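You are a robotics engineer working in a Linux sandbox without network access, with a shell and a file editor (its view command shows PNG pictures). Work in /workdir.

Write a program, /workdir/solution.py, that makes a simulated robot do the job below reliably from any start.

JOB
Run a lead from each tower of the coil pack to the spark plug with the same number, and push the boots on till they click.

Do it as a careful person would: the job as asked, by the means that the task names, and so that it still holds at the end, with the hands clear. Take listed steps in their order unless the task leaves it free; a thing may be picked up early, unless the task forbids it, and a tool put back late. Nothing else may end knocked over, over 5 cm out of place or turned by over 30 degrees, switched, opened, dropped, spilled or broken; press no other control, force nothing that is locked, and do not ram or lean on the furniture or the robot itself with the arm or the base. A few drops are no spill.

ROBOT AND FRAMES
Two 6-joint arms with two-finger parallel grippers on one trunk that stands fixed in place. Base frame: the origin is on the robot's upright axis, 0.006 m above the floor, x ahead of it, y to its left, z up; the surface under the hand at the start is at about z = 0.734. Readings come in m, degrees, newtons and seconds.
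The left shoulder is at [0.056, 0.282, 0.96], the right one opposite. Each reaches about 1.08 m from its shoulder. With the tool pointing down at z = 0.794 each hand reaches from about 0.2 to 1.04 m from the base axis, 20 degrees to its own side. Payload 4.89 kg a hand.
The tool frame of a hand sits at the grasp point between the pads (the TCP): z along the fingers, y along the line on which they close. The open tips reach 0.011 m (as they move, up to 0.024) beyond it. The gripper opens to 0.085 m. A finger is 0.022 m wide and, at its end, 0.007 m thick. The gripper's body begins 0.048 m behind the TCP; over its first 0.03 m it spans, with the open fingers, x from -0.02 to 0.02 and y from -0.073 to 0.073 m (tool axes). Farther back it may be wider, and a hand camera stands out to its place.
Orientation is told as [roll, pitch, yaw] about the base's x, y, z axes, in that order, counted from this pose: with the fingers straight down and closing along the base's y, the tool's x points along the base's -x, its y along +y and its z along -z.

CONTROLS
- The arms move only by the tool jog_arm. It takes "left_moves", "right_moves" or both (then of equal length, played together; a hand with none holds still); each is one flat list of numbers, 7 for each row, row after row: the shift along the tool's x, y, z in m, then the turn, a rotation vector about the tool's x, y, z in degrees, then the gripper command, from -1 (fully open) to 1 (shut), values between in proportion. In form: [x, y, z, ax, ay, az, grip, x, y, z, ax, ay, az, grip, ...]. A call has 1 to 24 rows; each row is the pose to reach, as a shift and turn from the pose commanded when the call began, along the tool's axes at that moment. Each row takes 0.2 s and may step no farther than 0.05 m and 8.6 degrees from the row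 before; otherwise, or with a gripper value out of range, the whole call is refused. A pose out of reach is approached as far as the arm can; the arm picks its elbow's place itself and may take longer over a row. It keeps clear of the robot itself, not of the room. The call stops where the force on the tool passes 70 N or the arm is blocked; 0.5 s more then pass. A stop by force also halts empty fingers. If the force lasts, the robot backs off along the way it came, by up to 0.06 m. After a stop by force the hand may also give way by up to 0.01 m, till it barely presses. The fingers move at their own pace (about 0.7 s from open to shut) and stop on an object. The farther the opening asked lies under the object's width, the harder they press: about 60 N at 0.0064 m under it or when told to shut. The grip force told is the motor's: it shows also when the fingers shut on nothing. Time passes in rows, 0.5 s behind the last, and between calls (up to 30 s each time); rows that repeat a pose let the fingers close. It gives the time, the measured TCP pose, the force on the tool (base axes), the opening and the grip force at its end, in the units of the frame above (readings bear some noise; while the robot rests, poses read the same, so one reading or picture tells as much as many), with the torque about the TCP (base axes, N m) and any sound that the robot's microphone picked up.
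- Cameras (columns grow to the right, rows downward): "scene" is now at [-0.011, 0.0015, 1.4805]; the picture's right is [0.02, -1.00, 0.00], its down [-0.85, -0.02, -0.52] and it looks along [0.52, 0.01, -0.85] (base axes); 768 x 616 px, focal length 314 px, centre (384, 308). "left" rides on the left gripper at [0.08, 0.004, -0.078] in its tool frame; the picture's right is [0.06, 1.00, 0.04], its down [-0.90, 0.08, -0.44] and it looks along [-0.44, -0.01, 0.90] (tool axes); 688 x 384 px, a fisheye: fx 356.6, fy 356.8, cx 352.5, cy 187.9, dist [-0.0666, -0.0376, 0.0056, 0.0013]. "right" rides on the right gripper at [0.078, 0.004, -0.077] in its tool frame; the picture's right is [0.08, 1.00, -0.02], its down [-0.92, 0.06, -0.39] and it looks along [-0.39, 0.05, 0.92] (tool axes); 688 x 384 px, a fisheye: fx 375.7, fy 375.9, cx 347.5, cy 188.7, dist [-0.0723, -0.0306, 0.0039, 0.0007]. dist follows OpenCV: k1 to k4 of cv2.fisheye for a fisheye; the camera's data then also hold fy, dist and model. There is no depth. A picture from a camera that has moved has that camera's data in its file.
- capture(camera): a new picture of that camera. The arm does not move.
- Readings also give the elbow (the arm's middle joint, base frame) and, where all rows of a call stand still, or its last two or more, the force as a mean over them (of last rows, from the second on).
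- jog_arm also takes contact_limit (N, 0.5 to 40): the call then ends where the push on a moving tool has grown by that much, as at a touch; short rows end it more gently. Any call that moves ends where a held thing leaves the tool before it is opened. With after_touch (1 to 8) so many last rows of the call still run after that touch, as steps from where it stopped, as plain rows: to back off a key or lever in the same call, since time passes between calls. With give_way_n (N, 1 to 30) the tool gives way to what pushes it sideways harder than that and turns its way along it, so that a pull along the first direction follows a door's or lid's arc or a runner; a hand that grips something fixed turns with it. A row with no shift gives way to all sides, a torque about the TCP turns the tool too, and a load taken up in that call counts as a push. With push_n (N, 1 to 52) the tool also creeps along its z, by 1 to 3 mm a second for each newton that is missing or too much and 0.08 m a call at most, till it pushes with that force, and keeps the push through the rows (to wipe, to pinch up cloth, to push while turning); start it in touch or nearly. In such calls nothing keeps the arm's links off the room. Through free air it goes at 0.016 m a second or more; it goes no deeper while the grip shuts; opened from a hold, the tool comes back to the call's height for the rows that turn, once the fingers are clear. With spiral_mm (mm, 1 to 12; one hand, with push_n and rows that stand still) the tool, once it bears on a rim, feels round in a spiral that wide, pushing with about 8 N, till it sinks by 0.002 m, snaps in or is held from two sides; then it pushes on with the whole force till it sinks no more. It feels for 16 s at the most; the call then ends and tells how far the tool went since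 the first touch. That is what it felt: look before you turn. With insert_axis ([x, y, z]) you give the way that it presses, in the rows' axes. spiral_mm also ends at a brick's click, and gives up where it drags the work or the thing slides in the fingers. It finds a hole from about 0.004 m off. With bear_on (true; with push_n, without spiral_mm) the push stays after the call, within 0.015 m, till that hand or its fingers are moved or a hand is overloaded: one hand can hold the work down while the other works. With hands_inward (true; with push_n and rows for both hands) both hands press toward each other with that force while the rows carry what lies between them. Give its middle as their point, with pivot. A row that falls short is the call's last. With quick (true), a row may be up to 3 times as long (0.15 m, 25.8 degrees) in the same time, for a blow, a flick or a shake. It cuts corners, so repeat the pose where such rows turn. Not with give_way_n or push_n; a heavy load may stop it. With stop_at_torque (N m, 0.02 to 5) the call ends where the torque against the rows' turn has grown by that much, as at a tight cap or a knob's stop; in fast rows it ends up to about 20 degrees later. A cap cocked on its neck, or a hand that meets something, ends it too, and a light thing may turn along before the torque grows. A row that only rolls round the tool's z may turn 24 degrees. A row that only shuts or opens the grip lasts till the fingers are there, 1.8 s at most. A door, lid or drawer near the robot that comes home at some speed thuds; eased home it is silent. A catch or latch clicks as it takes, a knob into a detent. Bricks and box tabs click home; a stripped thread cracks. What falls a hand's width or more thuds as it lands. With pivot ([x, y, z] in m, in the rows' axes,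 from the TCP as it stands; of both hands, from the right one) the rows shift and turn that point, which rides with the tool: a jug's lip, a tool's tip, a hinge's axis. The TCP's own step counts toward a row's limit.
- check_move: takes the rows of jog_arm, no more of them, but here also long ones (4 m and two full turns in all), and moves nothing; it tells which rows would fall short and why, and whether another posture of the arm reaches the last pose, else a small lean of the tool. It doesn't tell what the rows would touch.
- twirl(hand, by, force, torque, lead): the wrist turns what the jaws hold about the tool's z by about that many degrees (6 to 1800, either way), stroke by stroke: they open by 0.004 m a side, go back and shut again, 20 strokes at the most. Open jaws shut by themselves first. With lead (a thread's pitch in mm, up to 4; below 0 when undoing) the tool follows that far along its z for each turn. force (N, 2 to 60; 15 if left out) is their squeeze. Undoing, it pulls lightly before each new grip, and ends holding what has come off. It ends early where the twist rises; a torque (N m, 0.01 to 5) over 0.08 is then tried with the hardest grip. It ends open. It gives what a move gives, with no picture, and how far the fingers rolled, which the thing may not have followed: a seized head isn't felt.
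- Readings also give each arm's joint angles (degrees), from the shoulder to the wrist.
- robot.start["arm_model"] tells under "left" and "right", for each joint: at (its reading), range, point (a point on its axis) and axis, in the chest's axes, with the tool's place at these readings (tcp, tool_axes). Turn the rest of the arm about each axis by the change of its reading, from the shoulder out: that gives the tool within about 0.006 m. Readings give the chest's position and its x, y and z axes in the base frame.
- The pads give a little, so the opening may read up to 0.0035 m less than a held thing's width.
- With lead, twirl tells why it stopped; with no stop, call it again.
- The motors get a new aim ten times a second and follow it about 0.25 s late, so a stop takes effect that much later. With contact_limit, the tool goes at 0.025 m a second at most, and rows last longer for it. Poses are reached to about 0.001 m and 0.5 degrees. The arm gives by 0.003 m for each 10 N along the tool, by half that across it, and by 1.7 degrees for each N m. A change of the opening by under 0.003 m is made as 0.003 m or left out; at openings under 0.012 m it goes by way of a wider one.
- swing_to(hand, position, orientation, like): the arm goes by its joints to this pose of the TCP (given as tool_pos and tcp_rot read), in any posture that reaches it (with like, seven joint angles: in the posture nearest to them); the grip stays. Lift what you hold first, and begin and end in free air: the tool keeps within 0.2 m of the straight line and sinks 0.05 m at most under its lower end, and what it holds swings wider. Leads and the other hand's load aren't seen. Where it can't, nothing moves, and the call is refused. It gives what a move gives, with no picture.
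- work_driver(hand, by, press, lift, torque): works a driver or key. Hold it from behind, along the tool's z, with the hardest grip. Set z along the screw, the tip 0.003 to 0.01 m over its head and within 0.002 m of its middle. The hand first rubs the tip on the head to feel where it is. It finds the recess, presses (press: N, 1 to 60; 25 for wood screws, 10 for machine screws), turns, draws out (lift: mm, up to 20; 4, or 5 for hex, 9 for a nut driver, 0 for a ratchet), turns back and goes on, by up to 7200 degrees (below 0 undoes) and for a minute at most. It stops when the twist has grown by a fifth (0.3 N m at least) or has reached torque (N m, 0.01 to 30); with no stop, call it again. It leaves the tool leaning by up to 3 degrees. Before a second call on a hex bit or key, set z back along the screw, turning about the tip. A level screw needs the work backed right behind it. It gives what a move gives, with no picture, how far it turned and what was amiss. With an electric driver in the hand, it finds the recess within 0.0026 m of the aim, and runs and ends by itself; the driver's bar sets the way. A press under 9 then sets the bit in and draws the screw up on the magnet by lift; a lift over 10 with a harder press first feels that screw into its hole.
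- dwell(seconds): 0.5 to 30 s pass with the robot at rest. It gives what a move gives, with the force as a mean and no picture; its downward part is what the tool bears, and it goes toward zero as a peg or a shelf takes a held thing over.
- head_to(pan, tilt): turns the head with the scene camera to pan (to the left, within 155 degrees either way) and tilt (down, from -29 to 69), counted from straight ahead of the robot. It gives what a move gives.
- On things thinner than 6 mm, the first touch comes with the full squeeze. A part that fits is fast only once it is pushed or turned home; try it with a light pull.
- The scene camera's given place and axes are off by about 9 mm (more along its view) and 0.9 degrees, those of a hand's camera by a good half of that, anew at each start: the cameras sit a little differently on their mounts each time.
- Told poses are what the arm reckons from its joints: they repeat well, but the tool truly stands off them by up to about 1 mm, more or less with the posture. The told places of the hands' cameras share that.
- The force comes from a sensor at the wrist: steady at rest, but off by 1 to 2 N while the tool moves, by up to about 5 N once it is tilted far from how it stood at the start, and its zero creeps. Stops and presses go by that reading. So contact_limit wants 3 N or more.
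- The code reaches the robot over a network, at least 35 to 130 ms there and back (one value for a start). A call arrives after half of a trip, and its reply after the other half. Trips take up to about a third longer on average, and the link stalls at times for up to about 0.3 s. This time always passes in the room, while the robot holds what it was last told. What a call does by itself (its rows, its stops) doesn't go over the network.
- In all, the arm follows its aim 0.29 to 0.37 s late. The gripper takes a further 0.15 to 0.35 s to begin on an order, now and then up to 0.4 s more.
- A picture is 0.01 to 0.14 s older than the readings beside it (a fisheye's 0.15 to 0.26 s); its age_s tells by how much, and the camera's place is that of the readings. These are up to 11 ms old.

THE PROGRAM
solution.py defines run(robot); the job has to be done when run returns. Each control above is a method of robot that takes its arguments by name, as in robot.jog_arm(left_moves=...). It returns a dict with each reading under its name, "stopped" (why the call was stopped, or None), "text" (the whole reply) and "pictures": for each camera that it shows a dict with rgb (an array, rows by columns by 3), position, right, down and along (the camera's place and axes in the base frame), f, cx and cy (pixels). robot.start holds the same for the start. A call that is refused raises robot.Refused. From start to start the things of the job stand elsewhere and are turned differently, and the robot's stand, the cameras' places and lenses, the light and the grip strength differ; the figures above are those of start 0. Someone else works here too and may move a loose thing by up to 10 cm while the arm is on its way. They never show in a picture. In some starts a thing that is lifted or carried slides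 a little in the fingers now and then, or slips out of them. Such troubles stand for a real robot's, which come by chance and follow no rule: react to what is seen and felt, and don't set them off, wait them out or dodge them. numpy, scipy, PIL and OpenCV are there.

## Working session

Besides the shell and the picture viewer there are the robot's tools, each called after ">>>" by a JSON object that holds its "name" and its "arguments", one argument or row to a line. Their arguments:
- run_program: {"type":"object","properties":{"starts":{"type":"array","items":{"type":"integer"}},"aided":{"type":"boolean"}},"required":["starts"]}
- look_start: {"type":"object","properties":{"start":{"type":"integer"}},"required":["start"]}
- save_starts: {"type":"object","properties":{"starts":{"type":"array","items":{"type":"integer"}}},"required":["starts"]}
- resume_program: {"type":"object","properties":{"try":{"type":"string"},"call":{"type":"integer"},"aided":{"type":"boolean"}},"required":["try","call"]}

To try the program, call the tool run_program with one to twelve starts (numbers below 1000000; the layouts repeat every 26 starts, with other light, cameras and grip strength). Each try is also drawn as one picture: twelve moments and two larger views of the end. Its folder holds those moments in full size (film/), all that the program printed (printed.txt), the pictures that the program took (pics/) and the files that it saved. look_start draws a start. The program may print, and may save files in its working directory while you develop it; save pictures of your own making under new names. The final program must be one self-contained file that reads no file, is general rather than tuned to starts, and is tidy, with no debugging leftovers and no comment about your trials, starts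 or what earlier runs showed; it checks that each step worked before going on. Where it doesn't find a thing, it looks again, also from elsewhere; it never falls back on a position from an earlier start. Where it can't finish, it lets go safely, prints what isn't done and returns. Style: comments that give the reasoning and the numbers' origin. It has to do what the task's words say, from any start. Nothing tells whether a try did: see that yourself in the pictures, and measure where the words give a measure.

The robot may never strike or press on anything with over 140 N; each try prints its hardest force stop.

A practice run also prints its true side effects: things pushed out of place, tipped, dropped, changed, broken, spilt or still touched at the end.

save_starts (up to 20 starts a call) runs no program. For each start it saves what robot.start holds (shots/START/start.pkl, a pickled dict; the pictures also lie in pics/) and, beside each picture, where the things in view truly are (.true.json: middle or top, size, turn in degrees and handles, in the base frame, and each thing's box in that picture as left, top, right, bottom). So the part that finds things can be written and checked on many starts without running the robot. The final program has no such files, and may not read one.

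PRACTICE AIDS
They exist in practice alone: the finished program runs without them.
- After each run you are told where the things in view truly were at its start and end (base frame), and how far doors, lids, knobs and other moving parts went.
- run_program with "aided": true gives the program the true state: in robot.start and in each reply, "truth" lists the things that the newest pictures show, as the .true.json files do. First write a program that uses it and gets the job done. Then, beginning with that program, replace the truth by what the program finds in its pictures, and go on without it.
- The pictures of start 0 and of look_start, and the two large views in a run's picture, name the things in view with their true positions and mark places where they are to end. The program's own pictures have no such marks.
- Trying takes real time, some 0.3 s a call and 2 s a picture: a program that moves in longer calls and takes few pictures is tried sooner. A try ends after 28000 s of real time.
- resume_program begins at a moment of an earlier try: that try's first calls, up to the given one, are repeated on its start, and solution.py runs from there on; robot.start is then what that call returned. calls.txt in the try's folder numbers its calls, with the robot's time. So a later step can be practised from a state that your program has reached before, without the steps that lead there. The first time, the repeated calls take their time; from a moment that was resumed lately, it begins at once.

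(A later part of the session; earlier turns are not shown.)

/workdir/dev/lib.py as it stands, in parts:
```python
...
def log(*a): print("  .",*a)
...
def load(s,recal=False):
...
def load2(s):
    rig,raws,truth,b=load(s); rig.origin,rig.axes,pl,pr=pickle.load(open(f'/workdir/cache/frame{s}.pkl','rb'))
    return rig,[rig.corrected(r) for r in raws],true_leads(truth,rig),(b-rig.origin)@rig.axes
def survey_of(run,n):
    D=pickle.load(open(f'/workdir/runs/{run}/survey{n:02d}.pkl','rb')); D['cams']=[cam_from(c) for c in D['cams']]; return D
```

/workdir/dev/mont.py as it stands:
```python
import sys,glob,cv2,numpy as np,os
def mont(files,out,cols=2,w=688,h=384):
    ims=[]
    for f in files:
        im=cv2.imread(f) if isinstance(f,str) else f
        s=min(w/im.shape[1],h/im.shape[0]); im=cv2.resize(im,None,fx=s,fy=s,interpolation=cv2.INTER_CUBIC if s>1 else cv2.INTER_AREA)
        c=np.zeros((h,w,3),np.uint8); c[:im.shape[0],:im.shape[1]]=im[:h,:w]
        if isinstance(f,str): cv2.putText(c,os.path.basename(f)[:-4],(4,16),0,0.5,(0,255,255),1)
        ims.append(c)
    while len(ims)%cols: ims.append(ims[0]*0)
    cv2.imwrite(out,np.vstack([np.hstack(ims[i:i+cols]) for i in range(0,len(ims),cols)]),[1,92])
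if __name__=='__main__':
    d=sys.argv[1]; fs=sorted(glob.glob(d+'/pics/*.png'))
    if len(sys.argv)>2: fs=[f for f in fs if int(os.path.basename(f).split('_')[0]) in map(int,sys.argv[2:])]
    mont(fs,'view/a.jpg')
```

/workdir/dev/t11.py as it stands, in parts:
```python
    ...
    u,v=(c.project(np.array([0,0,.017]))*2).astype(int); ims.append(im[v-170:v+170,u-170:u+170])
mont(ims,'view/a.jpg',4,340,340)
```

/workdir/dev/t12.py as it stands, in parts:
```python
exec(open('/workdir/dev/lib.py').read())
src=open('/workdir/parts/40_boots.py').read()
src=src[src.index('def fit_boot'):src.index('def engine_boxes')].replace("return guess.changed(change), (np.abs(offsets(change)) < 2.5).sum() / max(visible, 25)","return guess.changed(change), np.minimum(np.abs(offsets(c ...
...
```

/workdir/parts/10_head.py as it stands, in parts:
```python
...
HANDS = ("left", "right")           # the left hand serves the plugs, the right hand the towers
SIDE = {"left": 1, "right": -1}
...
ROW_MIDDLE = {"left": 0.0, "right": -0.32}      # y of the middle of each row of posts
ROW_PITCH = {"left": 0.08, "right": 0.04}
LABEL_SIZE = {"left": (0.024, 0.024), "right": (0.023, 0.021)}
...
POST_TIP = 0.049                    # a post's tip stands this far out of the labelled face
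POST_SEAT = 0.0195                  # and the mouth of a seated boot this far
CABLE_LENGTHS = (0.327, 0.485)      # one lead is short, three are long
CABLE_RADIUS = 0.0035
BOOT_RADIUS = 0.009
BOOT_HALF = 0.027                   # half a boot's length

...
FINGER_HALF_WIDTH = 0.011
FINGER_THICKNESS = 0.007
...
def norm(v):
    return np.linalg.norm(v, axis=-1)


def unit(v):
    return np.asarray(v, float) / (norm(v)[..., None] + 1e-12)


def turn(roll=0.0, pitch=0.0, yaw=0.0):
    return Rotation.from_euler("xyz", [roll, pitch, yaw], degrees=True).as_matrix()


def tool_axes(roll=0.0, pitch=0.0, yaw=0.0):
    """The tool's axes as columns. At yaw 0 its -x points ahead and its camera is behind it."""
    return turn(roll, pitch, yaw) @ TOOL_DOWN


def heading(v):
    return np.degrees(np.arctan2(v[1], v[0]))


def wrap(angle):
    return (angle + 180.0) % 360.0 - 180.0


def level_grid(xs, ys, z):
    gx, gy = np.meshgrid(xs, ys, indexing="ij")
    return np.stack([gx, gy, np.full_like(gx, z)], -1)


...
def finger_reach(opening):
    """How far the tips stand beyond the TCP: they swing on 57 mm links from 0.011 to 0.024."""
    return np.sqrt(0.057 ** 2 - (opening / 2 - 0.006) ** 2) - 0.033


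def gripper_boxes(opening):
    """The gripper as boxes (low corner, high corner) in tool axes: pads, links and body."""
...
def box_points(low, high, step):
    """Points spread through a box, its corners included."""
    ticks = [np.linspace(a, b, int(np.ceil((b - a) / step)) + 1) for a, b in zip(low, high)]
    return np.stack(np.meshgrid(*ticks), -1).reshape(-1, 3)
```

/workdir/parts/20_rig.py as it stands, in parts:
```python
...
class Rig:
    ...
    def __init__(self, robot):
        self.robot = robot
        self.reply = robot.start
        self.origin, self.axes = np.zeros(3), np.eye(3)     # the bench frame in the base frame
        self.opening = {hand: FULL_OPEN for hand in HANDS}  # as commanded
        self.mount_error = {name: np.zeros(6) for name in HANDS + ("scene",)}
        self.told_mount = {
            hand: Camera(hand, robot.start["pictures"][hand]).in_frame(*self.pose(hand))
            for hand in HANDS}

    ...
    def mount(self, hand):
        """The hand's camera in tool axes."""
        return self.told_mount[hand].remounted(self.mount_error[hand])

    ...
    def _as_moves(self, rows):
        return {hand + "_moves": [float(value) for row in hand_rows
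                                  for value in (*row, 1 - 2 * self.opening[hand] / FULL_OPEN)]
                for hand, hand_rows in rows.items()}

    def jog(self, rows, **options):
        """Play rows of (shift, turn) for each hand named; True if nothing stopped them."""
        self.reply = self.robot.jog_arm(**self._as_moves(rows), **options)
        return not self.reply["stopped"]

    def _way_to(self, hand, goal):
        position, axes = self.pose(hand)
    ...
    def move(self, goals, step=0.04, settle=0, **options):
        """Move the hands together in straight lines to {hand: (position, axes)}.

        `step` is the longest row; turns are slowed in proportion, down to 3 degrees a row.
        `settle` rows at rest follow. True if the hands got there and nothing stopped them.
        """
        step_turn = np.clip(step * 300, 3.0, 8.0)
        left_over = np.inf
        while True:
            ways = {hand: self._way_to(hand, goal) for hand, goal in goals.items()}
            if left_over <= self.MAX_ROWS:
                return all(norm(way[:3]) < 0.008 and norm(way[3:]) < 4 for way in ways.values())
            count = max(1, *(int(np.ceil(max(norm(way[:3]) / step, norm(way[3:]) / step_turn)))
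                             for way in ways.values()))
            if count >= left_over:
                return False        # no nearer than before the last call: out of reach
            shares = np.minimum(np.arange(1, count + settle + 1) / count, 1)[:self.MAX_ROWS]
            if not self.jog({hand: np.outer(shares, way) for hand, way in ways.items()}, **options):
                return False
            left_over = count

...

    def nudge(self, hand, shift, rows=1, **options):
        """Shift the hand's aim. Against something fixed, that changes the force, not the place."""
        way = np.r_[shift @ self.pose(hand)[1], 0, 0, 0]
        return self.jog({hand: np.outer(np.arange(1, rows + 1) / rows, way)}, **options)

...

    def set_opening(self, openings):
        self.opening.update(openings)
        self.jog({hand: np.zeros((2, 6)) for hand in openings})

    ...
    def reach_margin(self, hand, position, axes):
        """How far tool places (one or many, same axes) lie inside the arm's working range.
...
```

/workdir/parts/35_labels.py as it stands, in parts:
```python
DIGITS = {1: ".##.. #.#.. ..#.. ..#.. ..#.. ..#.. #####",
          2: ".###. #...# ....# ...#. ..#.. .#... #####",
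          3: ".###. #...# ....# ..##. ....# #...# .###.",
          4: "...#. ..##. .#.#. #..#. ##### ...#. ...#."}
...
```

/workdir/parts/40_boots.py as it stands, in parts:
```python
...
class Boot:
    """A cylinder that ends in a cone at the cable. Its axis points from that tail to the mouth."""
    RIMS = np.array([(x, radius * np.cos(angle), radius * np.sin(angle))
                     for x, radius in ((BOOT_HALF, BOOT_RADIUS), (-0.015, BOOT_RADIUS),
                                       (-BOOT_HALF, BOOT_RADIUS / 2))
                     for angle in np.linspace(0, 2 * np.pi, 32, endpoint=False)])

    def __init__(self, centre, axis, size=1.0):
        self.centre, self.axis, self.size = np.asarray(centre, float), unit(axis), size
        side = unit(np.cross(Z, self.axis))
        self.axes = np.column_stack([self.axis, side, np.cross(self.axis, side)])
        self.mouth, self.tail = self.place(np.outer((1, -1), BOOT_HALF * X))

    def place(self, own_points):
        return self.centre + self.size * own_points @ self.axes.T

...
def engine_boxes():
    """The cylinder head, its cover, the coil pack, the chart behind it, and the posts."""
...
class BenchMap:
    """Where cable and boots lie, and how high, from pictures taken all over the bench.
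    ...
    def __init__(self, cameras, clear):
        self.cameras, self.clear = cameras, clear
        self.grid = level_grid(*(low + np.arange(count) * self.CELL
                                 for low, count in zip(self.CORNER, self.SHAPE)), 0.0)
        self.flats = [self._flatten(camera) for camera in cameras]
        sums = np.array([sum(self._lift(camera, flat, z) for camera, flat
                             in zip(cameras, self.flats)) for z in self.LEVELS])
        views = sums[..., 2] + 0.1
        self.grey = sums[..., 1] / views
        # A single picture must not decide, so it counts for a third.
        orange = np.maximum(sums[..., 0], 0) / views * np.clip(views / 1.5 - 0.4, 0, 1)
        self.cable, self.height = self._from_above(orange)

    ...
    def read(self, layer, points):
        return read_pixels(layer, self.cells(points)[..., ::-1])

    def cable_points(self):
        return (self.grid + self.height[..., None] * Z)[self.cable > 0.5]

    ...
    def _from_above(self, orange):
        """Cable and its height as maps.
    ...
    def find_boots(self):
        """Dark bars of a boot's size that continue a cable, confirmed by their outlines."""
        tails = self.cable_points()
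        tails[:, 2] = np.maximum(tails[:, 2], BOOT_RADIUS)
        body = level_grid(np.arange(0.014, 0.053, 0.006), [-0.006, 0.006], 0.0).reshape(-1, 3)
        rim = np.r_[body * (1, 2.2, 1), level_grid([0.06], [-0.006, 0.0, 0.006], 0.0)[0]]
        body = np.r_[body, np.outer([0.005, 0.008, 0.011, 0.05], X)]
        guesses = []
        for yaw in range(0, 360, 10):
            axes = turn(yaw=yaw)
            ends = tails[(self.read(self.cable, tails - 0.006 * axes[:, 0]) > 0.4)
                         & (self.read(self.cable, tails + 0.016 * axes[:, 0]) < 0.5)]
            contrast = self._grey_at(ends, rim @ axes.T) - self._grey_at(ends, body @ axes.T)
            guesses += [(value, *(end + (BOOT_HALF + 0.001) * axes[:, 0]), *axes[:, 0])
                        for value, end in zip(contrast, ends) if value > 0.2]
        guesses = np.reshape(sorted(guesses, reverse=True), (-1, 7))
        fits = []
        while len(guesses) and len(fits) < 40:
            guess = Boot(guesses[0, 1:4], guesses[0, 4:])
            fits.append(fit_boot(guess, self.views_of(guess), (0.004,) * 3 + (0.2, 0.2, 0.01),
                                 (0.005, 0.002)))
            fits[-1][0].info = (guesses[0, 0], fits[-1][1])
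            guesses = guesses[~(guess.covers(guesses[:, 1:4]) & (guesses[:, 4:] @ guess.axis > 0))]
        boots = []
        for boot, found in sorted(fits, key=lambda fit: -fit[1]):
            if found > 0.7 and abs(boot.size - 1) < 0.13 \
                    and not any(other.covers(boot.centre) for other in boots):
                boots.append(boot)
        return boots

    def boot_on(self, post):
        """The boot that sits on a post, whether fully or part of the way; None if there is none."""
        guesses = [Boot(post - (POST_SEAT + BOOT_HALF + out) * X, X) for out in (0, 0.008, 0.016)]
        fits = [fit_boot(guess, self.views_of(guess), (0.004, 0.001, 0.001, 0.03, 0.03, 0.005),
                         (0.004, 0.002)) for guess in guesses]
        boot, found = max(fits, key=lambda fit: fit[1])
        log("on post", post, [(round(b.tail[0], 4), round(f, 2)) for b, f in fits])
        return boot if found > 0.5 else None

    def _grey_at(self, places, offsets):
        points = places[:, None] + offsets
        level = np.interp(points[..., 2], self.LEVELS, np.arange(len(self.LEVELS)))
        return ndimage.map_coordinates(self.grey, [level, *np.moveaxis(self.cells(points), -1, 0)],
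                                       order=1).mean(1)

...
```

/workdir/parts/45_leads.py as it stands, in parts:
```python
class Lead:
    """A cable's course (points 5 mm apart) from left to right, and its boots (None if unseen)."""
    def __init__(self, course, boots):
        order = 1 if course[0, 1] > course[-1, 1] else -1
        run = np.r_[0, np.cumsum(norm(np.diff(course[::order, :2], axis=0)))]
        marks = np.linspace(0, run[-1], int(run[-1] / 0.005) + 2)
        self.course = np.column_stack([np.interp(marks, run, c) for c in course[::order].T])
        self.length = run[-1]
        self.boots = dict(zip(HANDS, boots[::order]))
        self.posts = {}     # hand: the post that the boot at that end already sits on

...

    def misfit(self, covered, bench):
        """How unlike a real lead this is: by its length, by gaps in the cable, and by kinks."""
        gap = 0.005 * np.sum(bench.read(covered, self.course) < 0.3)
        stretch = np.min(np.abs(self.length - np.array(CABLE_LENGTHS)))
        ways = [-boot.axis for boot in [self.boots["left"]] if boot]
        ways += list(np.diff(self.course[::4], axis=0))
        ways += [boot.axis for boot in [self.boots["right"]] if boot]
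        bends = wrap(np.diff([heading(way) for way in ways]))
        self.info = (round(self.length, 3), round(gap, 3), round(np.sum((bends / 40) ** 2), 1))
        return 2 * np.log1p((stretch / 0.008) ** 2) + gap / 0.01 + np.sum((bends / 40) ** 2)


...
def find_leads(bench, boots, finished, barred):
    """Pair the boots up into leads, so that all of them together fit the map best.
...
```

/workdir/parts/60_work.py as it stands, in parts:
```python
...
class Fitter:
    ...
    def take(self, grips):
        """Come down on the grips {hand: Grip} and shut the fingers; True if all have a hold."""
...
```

```bash
cd /workdir && python3 - <<'EOF'
import re
p='parts/10_head.py'; s=open(p).read()
s=s.replace("POST_SEAT = 0.0195 ","POST_SEAT = 0.0205 ").replace("(0.327, 0.485)","(0.329, 0.487)").replace("BOOT_HALF = 0.027 ","BOOT_HALF = 0.025 ")
open(p,'w').write(s)
p='parts/40_boots.py'; s=open(p).read()
s=s.replace("""                     for x, radius in ((BOOT_HALF, BOOT_RADIUS), (-0.015, BOOT_RADIUS),
                                       (-BOOT_HALF, BOOT_RADIUS / 2))""","""                     for x, radius in ((BOOT_HALF, 0.0084), (-0.0163, 0.0084), (-BOOT_HALF, 0.0052))""")
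s=s.replace("""        orange = np.maximum(sums[..., 0], 0) / views * np.clip(views / 1.5 - 0.4, 0, 1)
        self.cable, self.height = self._from_above(orange)""","""        self.orange = np.maximum(sums[..., 0], 0) / views * np.clip(views / 1.5 - 0.4, 0, 1)
        self.cable, self.height = self._from_above(self.orange)""")
s=s.replace("""    def _grey_at(self, places, offsets):
        points""","""    def _mean_of(self, volume, places, offsets):
        points""").replace("ndimage.map_coordinates(self.grey, [level","ndimage.map_coordinates(volume, [level")
s=s.replace("contrast = self._grey_at(ends, rim @ axes.T) - self._grey_at(ends, body @ axes.T)","""contrast = self._mean_of(self.grey, ends, rim @ axes.T) \\
                - self._mean_of(self.grey, ends, body @ axes.T)""")
open(p,'w').write(s)
EOF
grep -n "BOOT_HALF\|POST_SEAT" parts/3*.py
cat > dev/t13.py <<'EOF'
exec(open('/workdir/dev/lib.py').read())
for run,n in (('014_start11',10),('014_start7',9),('014_start1',9),('014_start2',3)):
    D=survey_of(run,n); M=BenchMap(D['cams'],D['clear']); print(run)
    for k,p in D['state']['posts'].items():
        xs=np.arange(-.11,-.058,.002)
        pr=M._mean_of(M.orange,p+np.outer(xs,X),np.outer([-.001,.001],Y))
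        print(k[0][0],k[1],int(k in D['state']['tried']),''.join(str(min(9,int(v*10))) for v in pr))
EOF
python3 dev/t13.py
```

```text
014_start11
l 1 1 00012467899999999995000000
l 2 1 00000000011234677997100000
l 3 1 11134566677888999995000000
l 4 1 88999999998888889970000000
r 1 1 00000112233455667741000000
r 4 1 55556665555555667630000000
r 2 1 00001124567889999840000000
r 3 1 01235566788888898730000000
014_start7
l 1 1 00011222346778999840000000
l 2 1 00111223456789999500000000
l 3 1 00000011234678999810000000
l 4 1 13578999999999999700000000
r 1 1 00245788999999999510000000
r 4 1 56789999999999999610000000
r 2 1 00002223356788999620000000
r 3 1 23478889999999997200000000
014_start1
l 1 1 00000000000111346775000000
l 2 0 00000000000000000000000000
l 3 1 11233333334455678898200000
l 4 1 11236899999999999999100000
r 1 1 00013678999999999982000000
r 4 1 00001346899999999998200000
r 2 0 00000000000000000000000000
r 3 1 00135678999999999998400000
014_start2
l 1 0 00000000000000000000000000
l 2 1 00000112224556789999520000
l 3 1 23556677777777899999600000
l 4 0 00000000000000000000000000
r 1 0 00000000000000000000000000
r 4 0 00000000000000000000000000
r 2 1 00012456788889999986200000
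r 3 1 02467788888888888875100000
```

```bash
cd /workdir && python3 - <<'EOF'
p='parts/40_boots.py'; s=open(p).read()
a=s.index('    def boot_on(self'); b=s.index('    def _mean_of(')
s=s[:a]+'''    def boot_on(self, post):
        """The boot that sits on a post, fully or part of the way; None if there is none.

        Black on the dark engine, it is told by where its cable ends on the post's axis.
        """
        tails = post - np.outer(POST_SEAT + 2 * BOOT_HALF + np.arange(-6, 26) / 1000, X)
        stretch = np.outer(np.arange(1, 7) / 1000, X)
        step = np.max([self._mean_of(self.orange, tails + aside, -stretch)
                       - self._mean_of(self.orange, tails + aside, stretch)
                       for aside in box_points((0, -0.002, -0.002), (0, 0.002, 0.002), 0.002)], 0)
        log("on post", post, tails[step.argmax()][0].round(3), step.max().round(2))
        return Boot(tails[step.argmax()] + BOOT_HALF * X, X) if step.max() > 0.35 else None

'''+s[b:]
open(p,'w').write(s)

p='parts/45_leads.py'; s=open(p).read()
a=s.index('        self.posts = {}     # hand'); b=s.index('    def misfit(')
s=s[:a]+'''        # The centres of the left and the right boot; an unseen one continues the cable.
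        self.ends = np.array([
            boot.centre if boot else course[0] + BOOT_HALF * unit(course[0] - course[:8][-1])
            for boot, course in zip(self.boots.values(), (self.course, self.course[::-1]))])
        left, right = (np.linspace(tail, 2 * end - tail, 11)[1:]
                       for end, tail in zip(self.ends, self.course[[0, -1]]))
        self.line = np.vstack([left[::-1], self.course, right])     # from mouth to mouth

    def lies_under(self, other):
        """Whether the other lead crosses over this one: the upper rises toward a crossing."""
        gap, nearest = cKDTree(other.line[:, :2]).query(self.line[:, :2])
        offset = other.line[nearest] - self.line
        side = np.cross(unit(np.gradient(self.line, axis=0)), offset)[:, 2]
        for run in ndimage.find_objects(ndimage.label(gap < 0.035)[0]):
            beside = offset[run][np.abs(side[run]) > 0.008]
            if gap[run].min() < 0.006 and side[run].min() < -0.004 and side[run].max() > 0.004 \\
                    and beside[:, 2].sum() > 0:
                return True
        return False

'''+s[b:]
open(p,'w').write(s)

p='parts/20_rig.py'; s=open(p).read()
s=s.replace('''        self.mount_error = {name''','''        self.aim = {}                                       # where each TCP is told to be
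        self.clicks = 0                                     # how many have been heard so far
        self.mount_error = {name''')
s=s.replace('''        self.reply = self.robot.jog_arm(**self._as_moves(rows), **options)
''','''        self.reply = self.robot.jog_arm(**self._as_moves(rows), **options)
        self.clicks += any(line.startswith("heard") and ("snap" in line or "click" in line)
                           for line in self.reply["text"].splitlines())
''')
a=s.index('    def nudge('); b=s.index('    def set_opening(')
s=s[:a]+'''    def nudge(self, hand, shift, rows=1):
        """Shift the hand's aim. Against something fixed, that changes the force, not the place."""
        self.aim[hand] = self.aim.get(hand, self.pose(hand)[0]) + shift
        way = np.r_[shift @ self.pose(hand)[1], 0, 0, 0]
        return self.jog({hand: np.outer(np.arange(1, rows + 1) / rows, way)})

    def relax(self, hand):
        """After nudges, bring the aim back to where the hand is, which takes the force off."""
        self.nudge(hand, self.pose(hand)[0] - self.aim[hand], rows=3)

'''+s[b:]
s=s.replace('''        step_turn = np.clip(step * 300, 3.0, 8.0)
''','''        self.aim = {hand: aim for hand, aim in self.aim.items() if hand not in goals}
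        step_turn = np.clip(step * 300, 3.0, 8.0)
''')
open(p,'w').write(s)
EOF
cat > parts/50_plan.py <<'EOF'
# ---------------------------------------------------------------------------------------------
# Planning: where to take hold, and what to move where
# ---------------------------------------------------------------------------------------------

class Grip:
    """A hand's pose for taking a boot or, with boot=None, the cable at `point`.

    The tool's -x points along `yaw`, and the tool leans sideways by `lean`.
    """

    def __init__(self, hand, point, yaw, lean=0.0, boot=None):
        self.hand, self.point, self.yaw, self.lean, self.boot = hand, point, yaw, lean, boot
        self.opening = 0.028 if boot else 0.020
        self.axes = tool_axes(roll=lean, yaw=yaw)
        # The tips go 6.5 mm past the thing's middle, or as far as the bench lets them.
        corner = (self.opening / 2 + FINGER_THICKNESS) * abs(self.axes[2, 1])
        past = min(0.0065, point[2] - corner - 0.0005)
        self.position = point + self.axes[:, 2] * (past - finger_reach(self.opening))

    def pose(self, lift=0.0):
        return self.position - lift * self.axes[:, 2], self.axes


class Zone:
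    """The patch of bench between some points and the engine, rounded out to a convex shape."""
    OUTWARD = np.transpose([turn(yaw=yaw)[:, 0] for yaw in range(90, 271, 10)])

    def __init__(self, points):
        self.bounds = (np.vstack(points) @ self.OUTWARD).max(0)

    def clearance(self, points):
        """How far points lie outside; below 0 inside."""
        return (points @ self.OUTWARD - self.bounds).max(-1)


class Scene:
    """What one survey showed."""
    LOOP_HEIGHT = 0.025     # cable above this height hangs in the air

    def __init__(self, rig, posts, edges, bench, fitted, loose, visits):
        self.rig, self.edges, self.fitted, self.loose = rig, edges, fitted, loose
        self.visits = np.reshape(visits, (-1, 3))
        cable = bench.cable_points()
        traced = np.vstack([lead.line for lead in fitted + loose] + [X])
        self.stray = cable[cKDTree(traced[:, :2]).query(cable[:, :2])[0] > 0.009]
        # The posts and the fitted leads overhang part of the bench. When all are fitted, each
        # bows out like half an ellipse, up to 0.12 m beyond its boots.
        overhead = [post - POST_TIP * X for post in posts.values()] + [lead.line for lead in fitted]
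        angles = np.linspace(0, np.pi, 40)[:, None]
        bows = [(plug + tower) / 2 + (plug - tower) / 2 * np.cos(angles)
                - (POST_SEAT + 2 * BOOT_HALF + 0.12 * np.sin(angles)) * X
                for plug, tower in ([posts[hand, number] for hand in HANDS] for number in DIGITS)]
        self.covered, self.needed = Zone(overhead), Zone(overhead + bows)

    # ----- how the leads lie -----

    def obstacles(self, lead):
        """All cable but this lead's, as points on its middle line; a boot counts as three strands."""
        strands = level_grid(np.linspace(-0.018, 0.023, 10), (-0.0055, 0, 0.0055), 0.0055)
        others = [other for other in self.fitted + self.loose if other is not lead]
        return np.vstack([self.stray, X] + [other.course for other in others]
                         + [boot.place(strands.reshape(-1, 3))
                            for other in others for boot in other.boots.values() if boot])

    def burden(self, lead):
        """How many loose leads would be lifted along with this one."""
        return sum(lead.lies_under(other) for other in self.loose if other is not lead)

    def trapped(self, lead):
        return any(lead.lies_under(other) for other in self.fitted)

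    def in_the_way(self, lead):
        """Whether fitting another lead first could shut this one in."""
        if any(self.grip_on(lead, hand) is None for hand in HANDS):
            return self.needed.clearance(lead.line).min() < 0.03
        return self.needed.clearance(lead.ends).min() < 0.03

    # ----- taking hold -----

    def visits_near(self, point):
        return np.sum(norm(self.visits - point) < 0.02)

    def reachable(self, hand, position, axes, opening):
        """Whether the arm gets there with gripper and camera 4 mm clear of the engine."""
        if self.rig.reach_margin(hand, np.array([position, position + 0.1 * Z]), axes).min() < 0.004:
            return False
        lens = self.rig.mount(hand).pos
        boxes = [*gripper_boxes(opening), (lens - (0.02, 0.02, 0.03), lens + (0.025, 0.02, 0.01))]
        points = position + np.vstack([box_points(*box, 0.012) for box in boxes]) @ axes.T
        points = points[points[:, 0] > -POST_TIP - 0.004, None]
        low, high = engine_boxes().swapaxes(0, 1)
        return not np.all((points > low - 0.004) & (points < high + 0.004), axis=-1).any()

    def crowded(self, grip, obstacles):
        """Whether a finger would land on other cable, or a hanging cable be lifted along."""
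        along, across, _ = np.abs((obstacles - grip.point) @ turn(yaw=grip.yaw)).T
        under = (along < FINGER_HALF_WIDTH + CABLE_RADIUS + 0.002) \
            & (across < grip.opening / 2 + FINGER_THICKNESS + CABLE_RADIUS + 0.002) \
            & (obstacles[:, 2] > grip.point[2] - 0.012)
        over = (along < 0.03) & (across < 0.035) \
            & (obstacles[:, 2] > max(self.LOOP_HEIGHT, grip.point[2]))
        return np.sum(under | over) > 1

    def grip_on(self, lead, hand):
        """The grip by which the hand can fit its end of the lead, other leads apart; or None."""
        boot = lead.boots[hand]
        if boot is None or abs(boot.axis[2]) > 0.25 or self.visits_near(boot.centre) >= 2 \
                or abs(heading(boot.axis) - 90 * SIDE[hand]) > 100 \
                or self.covered.clearance(boot.centre) < 0 and self.trapped(lead):
            return None
        grip = Grip(hand, boot.centre, heading(boot.axis), boot=boot)
        return grip if self.reachable(hand, *grip.pose(), grip.opening) else None

    def free_grips(self, lead):
        """{hand: grip} for those ends of the lead that can be taken as things lie."""
        grips = {hand: self.grip_on(lead, hand) for hand in HANDS}
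        return {hand: grip for hand, grip in grips.items()
                if grip and not self.crowded(grip, self.obstacles(lead))}

    def handle_for(self, lead, end):
        """(cost, grip): the best hold by which to drag one end of a lead, as near it as can be."""
        course = lead.course[::SIDE[end]]
        spots = [(0.04 + 0.005 * k, course[k], heading(course[k - 3] - course[k + 3]), None)
                 for k in range(4, len(course) - 4, 2)]
        spots += [(0.0 if hand == end else lead.length, boot.centre, heading(boot.axis), boot)
                  for hand, boot in lead.boots.items() if boot]
        obstacles, trapped, options = self.obstacles(lead), self.trapped(lead), []
        for distance, point, yaw, boot in spots:
            cost = distance + 0.15 * self.visits_near(point) \
                + 0.5 * self.crowded(Grip(end, point, yaw, boot=boot), obstacles) \
                + 0.5 * (trapped and self.covered.clearance(point) < 0.02)
            # At a greater lean the lower finger meets the bench before the pads have a hold.
            leans = (0, 8, -8, 16, -16) if boot else (0, 5, -5)
            for hand, way, lean in itertools.product(HANDS, (yaw, wrap(yaw + 180)), leans):
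                strain = 0.002 * abs(lean) + 0.01 * (way * SIDE[hand] < 0) \
                    - 0.05 * SIDE[hand] * (point[1] - MIDDLE)
                options.append((cost + strain, Grip(hand, point, way, lean, boot)))
        for cost, grip in sorted(options, key=lambda option: option[0]):
            if all(self.reachable(grip.hand, *grip.pose(lift), grip.opening) for lift in (0, 0.03)):
                return cost, grip
        return np.inf, None

    # ----- finding room -----

    def drawback(self, lead, places, swing, zone):
        """By how much (m) each of many places of a lead falls short of leaving it free to take.

        A place is given by the two boots' centres, followed by points along the cable.
        """
        front, right = self.edges
        x, y, _ = places.T
        others = [other for other in self.loose if other is not lead]
        cables, boots, waiting = (cKDTree(np.vstack(points + [X])[:, :2]) for points in (
            [self.obstacles(lead)], [other.ends for other in others],
            [other.line for other in others if other in self.waiting]))
        shortfalls = [4 * (front + 0.02 - x.min(0)), 4 * (right + 0.04 - y.min(0)),
                      y.max(0) - 0.38, x.max(0) + 0.06,
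                      -0.3 * np.minimum(zone.clearance(places), 0).mean(1),
                      0.04 - boots.query(places[..., :2])[0].min(1),
                      4 * (0.025 - waiting.query(places[..., :2])[0].min(1))]
        for k, (hand, boot) in enumerate(lead.boots.items()):
            axes = tool_axes(yaw=(heading(boot.axis) if boot else 90 * SIDE[hand]) + swing)
            reach = self.rig.reach_margin(hand, places[:, k] * (1, 1, 0) + 0.026 * Z, axes)
            # Lying across, the gripper's body needs 0.07 m of room in front of the posts.
            by_posts = np.min([x[k] + 0.122, 0.22 - y[k], y[k] + 0.45], axis=0)
            shortfalls += [by_posts, 2 * (0.025 - reach), 0.05 - zone.clearance(places[:, k]),
                           0.04 - cables.query(places[:, k, :2])[0]]
        return np.maximum(shortfalls, 0).sum(0)

    @functools.cached_property
    def waiting(self):
        return [lead for lead in self.loose if self.in_the_way(lead)]

    def room_for(self, lead, grips, zone):
        """The best place outside a zone for a lead held by these grips.

        Returns what it gains against the present place, what it leaves to be wished, and the
        hands' poses there.
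        """
        pivot = np.mean([grip.point for grip in grips.values()], axis=0) * (1, 1, 0)
        arms = (np.vstack([lead.ends, lead.line[::5]]) - pivot) * (1, 1, 0)
        shifts = level_grid(np.arange(-20, 15) / 100, np.arange(-22, 23, 2) / 100, 0.0).reshape(-1, 3)
        shifts = shifts[norm(shifts) > 0.015]
        # Dragged by one hand, the stiff lead follows, but friction bends it back like a
        # cantilever: by about 13 mm at 0.17 m from the fingers.
        lag = 2.7 * norm(arms) ** 3 * (len(grips) == 1)
        options = []
        for swing in range(-30, 31, 5):
            turned = arms @ turn(yaw=swing).T
            rigid = pivot + shifts[:, None] + turned
            sideways = unit(np.cross(Z, turned))
            moved = ((rigid - pivot - arms) * sideways).sum(-1)
            places = rigid - np.clip(moved, -lag, lag)[..., None] * sideways
            cost = self.drawback(lead, places, swing, zone) + 0.05 * norm(shifts) + 0.0002 * abs(swing)
            cost += np.maximum(self.edges[0] - rigid[..., 0].min(1), 0)
            if self.fitted and len(grips) == 1:
                cost += np.maximum(0.04 - self.covered.clearance(pivot + shifts), 0)
            options += [(value, swing, *shift) for value, shift in zip(cost, shifts)]
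        present = self.drawback(lead, (pivot + arms)[None], 0, zone)[0]
        for cost, swing, *shift in sorted(options)[:500]:
            poses = {hand: (pivot + shift + turn(yaw=swing) @ (grip.position - pivot)
                            + (BOOT_RADIUS + 0.003 - grip.point[2]) * Z, turn(yaw=swing) @ grip.axes)
                     for hand, grip in grips.items()}
            if all(abs(grip.yaw + swing) < 175 and self.reachable(hand, *poses[hand], grip.opening)
                   for hand, grip in grips.items()):
                return present - cost, cost, poses
        return -np.inf, np.inf, None

    def next_step(self, impatient):
        """(lead, grips, poses): move the lead to these poses, or fit it if there are none.

        A fitted lead hangs low over the bench and would shut in the boots under it. So a lead is
        fitted only when no other is in the way. Till then leads are carried off by both boots, and
        one whose boots can't both be taken is first dragged to where they can.
        """
        grips = {lead: self.free_grips(lead) for lead in self.loose}
        ready = sorted((lead for lead in self.loose if len(grips[lead]) == 2),
                       key=lambda lead: (self.burden(lead), self.needed.clearance(lead.line).mean()))
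        log("ready", [(self.loose.index(l), self.burden(l)) for l in ready], "waiting", [self.loose.index(l) for l in self.waiting])
        for lead in ready:
            if impatient or not self.burden(lead) and set(self.waiting) <= {lead}:
                return lead, grips[lead], None
        moves = []
        for lead in ready:
            gain, cost, poses = self.room_for(lead, grips[lead], self.needed)
            if gain > 0.01:
                moves.append((cost - 0.2 * gain + 0.3 * self.burden(lead), lead, grips[lead], poses))
        for lead, end in itertools.product(self.loose, HANDS):
            strain, grip = (0, None) if end in grips[lead] else self.handle_for(lead, end)
            if grip:
                _, cost, poses = self.room_for(lead, {grip.hand: grip}, self.covered)
                if poses:
                    moves.append((cost + 0.03 + 0.2 * strain + 0.03 * self.burden(lead),
                                  lead, {grip.hand: grip}, poses))
        log("moves", [(round(m[0], 3), self.loose.index(m[1]), len(m[2])) for m in moves])
        if moves:
            return min(moves, key=lambda move: move[0])[1:]
        return (ready[0], grips[ready[0]], None) if ready else None


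EOF
sed -i 's/^ROW_PITCH = /MIDDLE = -0.16                                  # and of the two rows together\nROW_PITCH = /' parts/10_head.py
cat dev/t9.py dev/t10.py
```

```text
exec(open('/workdir/dev/lib.py').read())
ims=[]
for s in map(int,sys.argv[1:]):
    rig,cams,L,b=load2(s); clear={h:rig.clear_view(h,FULL_OPEN) for h in HANDS}
    M=BenchMap(cams[12:],clear); B=M.find_boots(); t=time.time(); _,F=find_leads(M,B,[],lambda a,b:False)
    out=[]
    for l in F:
        ids=[[k for k,T in enumerate(L) for e in T if norm((e[0]-q.centre)[:2])<.01][:1] if q else None for q in l.boots.values()]
        out.append(('ok' if ids[0]==ids[1] else str(ids))+' '+' '.join(map(str,getattr(l,'info',[round(l.length,3)]))))
    print(s,len(B),round(time.time()-t,1),' | '.join(out))
    del M.flats,M.grey,M.cameras; pickle.dump((M.__dict__,[(q.centre,q.axis,q.size) for q in B]),open(f'cache/M{s}.pkl','wb'))
exec(open('/workdir/dev/lib.py').read())
np.set_printoptions(precision=3,legacy='1.25')
for s in map(int,sys.argv[1:]):
    rig,cams,L,b=load2(s); d,B=pickle.load(open(f'cache/M{s}.pkl','rb')); M=BenchMap.__new__(BenchMap); M.__dict__=d; B=[Boot(*q) for q in B]
    t=time.time(); _,F=find_leads(M,B,[],lambda a,b:False); edges=np.percentile(b,1,axis=0)[:2]-.012
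    sc=Scene(rig,edges,M,[],F,[]); print(s,edges,[sc.burden(l) for l in F],len(sc.stray))
    for k,l in enumerate(F):
        for h in HANDS:
            g,why=sc.boot_grip(l,h)
            if why:
                c,g=sc.handle_for(l,h); G=g and sc.goal_for(l,g)
                print('   ',k,h[0],why,l.ends()[h=='right'][:2],round(c,2),g and (g.hand[0],g.point[:2],round(g.yaw),g.lean,bool(g.boot)),G and ((G[0]-g.position)[:2],round(heading(-G[1][:,0])-g.yaw)))
```

```bash
cd /workdir && cat > dev/t10.py <<'EOF'
exec(open('/workdir/dev/lib.py').read())
np.set_printoptions(precision=3,legacy='1.25')
V='-v' in sys.argv
if not V:
    def log(*a): pass
posts={(h,n):np.array([0,y,.06]) for h,ns,ys in (('left',(1,2,3,4),(.12,.04,-.04,-.12)),('right',(1,4,2,3),(-.26,-.3,-.34,-.38))) for n,y in zip(ns,ys)}
ims=[]
def draw(F,sc,txt):
    im=np.zeros((150,430,3),np.uint8); f=lambda p:((np.array([.45,.04])-np.asarray(p)[...,1::-1])*380*8).astype(np.int32)
    g=level_grid(np.arange(-.35,0,.002),np.arange(-.7,.45,.002),0); c=g[np.abs(sc.needed.clearance(g))<.001]; q=f(c)//8; im[q[:,1],q[:,0]]=90
    cv2.line(im,f([sc.edges[0],.45])//8,f([sc.edges[0],-.7])//8,(90,90,90))
    for l in F:
        col=[(255,255,255),(0,255,0),(255,255,0),(255,128,255)][l.k]
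        cv2.polylines(im,[f(l.line)],False,col,1,16,3); cv2.polylines(im,[f(l.line[1:9]),f(l.line[-9:-1])],False,col,5,16,3)
    cv2.putText(im,txt,(2,12),0,.42,(0,255,255)); ims.append(im)
for s in map(int,[a for a in sys.argv[1:] if a[0]!='-']):
    rig,cams,L,b=load2(s); d,B=pickle.load(open(f'cache/M{s}.pkl','rb')); M=BenchMap.__new__(BenchMap); M.__dict__=d; B=[Boot(c,a,z*1.06) for c,a,z in B]
    t=time.time(); _,F=find_leads(M,B,[],lambda a,b:False); edges=np.percentile(b,1,axis=0)[:2]-.012
    M.cable=M.cable*0
    for k,l in enumerate(F): l.k=k
    visits=[]; out=[]
    sc=Scene(rig,posts,edges,M,[],F,visits); und=[(a.k,c.k) for a in F for c in F if a is not c and a.lies_under(c)]; draw(F,sc,f'{s} under {und}')
    drawn=False
    for it in range(14):
        sc=Scene(rig,posts,edges,M,[],F,visits); st=sc.next_step(False)
        if st is None: out.append('STUCK' if F else ''); break
        l,G,P=st
        if P is None:
            if not drawn: draw(F,sc,' '.join(out)); drawn=True
            F=[o for o in F if o is not l]; out.append(f'F{l.k}'); continue
        h,g=next(iter(G.items())); R=P[h][1]@g.axes.T; piv=np.mean([q.point for q in G.values()],0)
        visits+=[q.point for q in G.values()]
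        line=P[h][0]+(l.line-g.position)@R.T; arms=(l.line-piv)*(1,1,0)
        if len(G)==1:
            sw=unit(np.cross(Z,arms@R.T)); lag=2.7*norm(arms)**3; line=line-np.clip(((line-l.line)*sw).sum(-1),-lag,lag)[:,None]*sw
        line[:,2]=.0035+.001*it+.004
        n=Lead(line[10:-10],[Boot(line[5]*(1,1,0)+.009*Z,line[0]-line[10]),Boot(line[-6]*(1,1,0)+.009*Z,line[-1]-line[-11])]); n.k=l.k
        F=[n if o is l else o for o in F]; out.append(('d' if len(G)==1 else 'P')+str(l.k))
    if not drawn: draw(F,sc,' '.join(out))
    print(s,round(time.time()-t),und,' '.join(out),flush=True)
mont(ims,'view/b.jpg' if '-b' in sys.argv else 'view/a.jpg',4,430,150)
EOF
(python3 dev/t10.py $(seq 0 12) > /tmp/a.txt 2>&1 & python3 dev/t10.py -b $(seq 13 25) > /tmp/b.txt 2>&1; wait); cat /tmp/a.txt /tmp/b.txt
```

```text
0 8 [] d0 P0 d3 d2 d1 F1 F2 F0 F3 
1 5 [] P1 P0 P2 d3 F3 F2 F0 F1 
2 3 [(3, 2)] P1 d0 F0 F2 F1 F3 
3 4 [] P1 P3 d0 F0 F2 F3 F1 
4 7 [(3, 2)] d0 P0 d1 F1 F0 F2 F3 
5 9 [(0, 1)] P3 d2 P2 d1 P1 d0 F0 F3 F1 F2 
6 10 [(0, 1), (3, 0)] P2 d0 d3 P3 d1 F1 F3 F0 F2 
7 4 [(1, 0), (3, 0)] P2 d0 P1 F3 F1 F0 F2 
8 10 [] P1 P2 d0 P0 d3 F3 F0 F2 F1 
9 10 [(1, 0)] P0 d3 P3 d0 P1 P0 d2 F2 F0 F1 F3 
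10 7 [] P0 d2 P2 d1 F1 F2 F0 F3 
11 5 [(3, 1)] P2 d1 P1 d3 F3 F1 F2 F0 
12 10 [(0, 1), (0, 2)] d1 P3 P1 d2 P2 d0 F0 F2 F1 F3 
13 6 [] P3 P1 d2 P2 d0 F0 F2 F1 F3 
14 3 [] P2 d3 F2 F0 F3 F1 
15 3 [] P1 d2 F2 F0 F1 F3 
16 3 [(2, 0)] P1 d3 F3 F1 F0 F2 
17 10 [] d3 P3 d1 P1 d0 F0 F1 F3 F2 
18 14 [] P1 P3 F3 F1 F2 STUCK
19 3 [(0, 3), (1, 2), (1, 3), (3, 1), (3, 2)] d1 P2 F3 F2 F1 F0 
20 4 [] P2 P1 d0 F0 F1 F2 F3 
21 9 [] P3 d2 d0 P0 d1 F1 F3 F0 F2 
22 3 [(1, 0)] P0 d1 F1 F0 F3 d2 F2 
23 2 [(0, 3)] P3 F2 F0 F3 d1 F1 
24 6 [] P1 P3 d0 d2 F2 F0 F3 F1 
25 3 [] P0 P1 d2 F2 F1 F0 F3 
```

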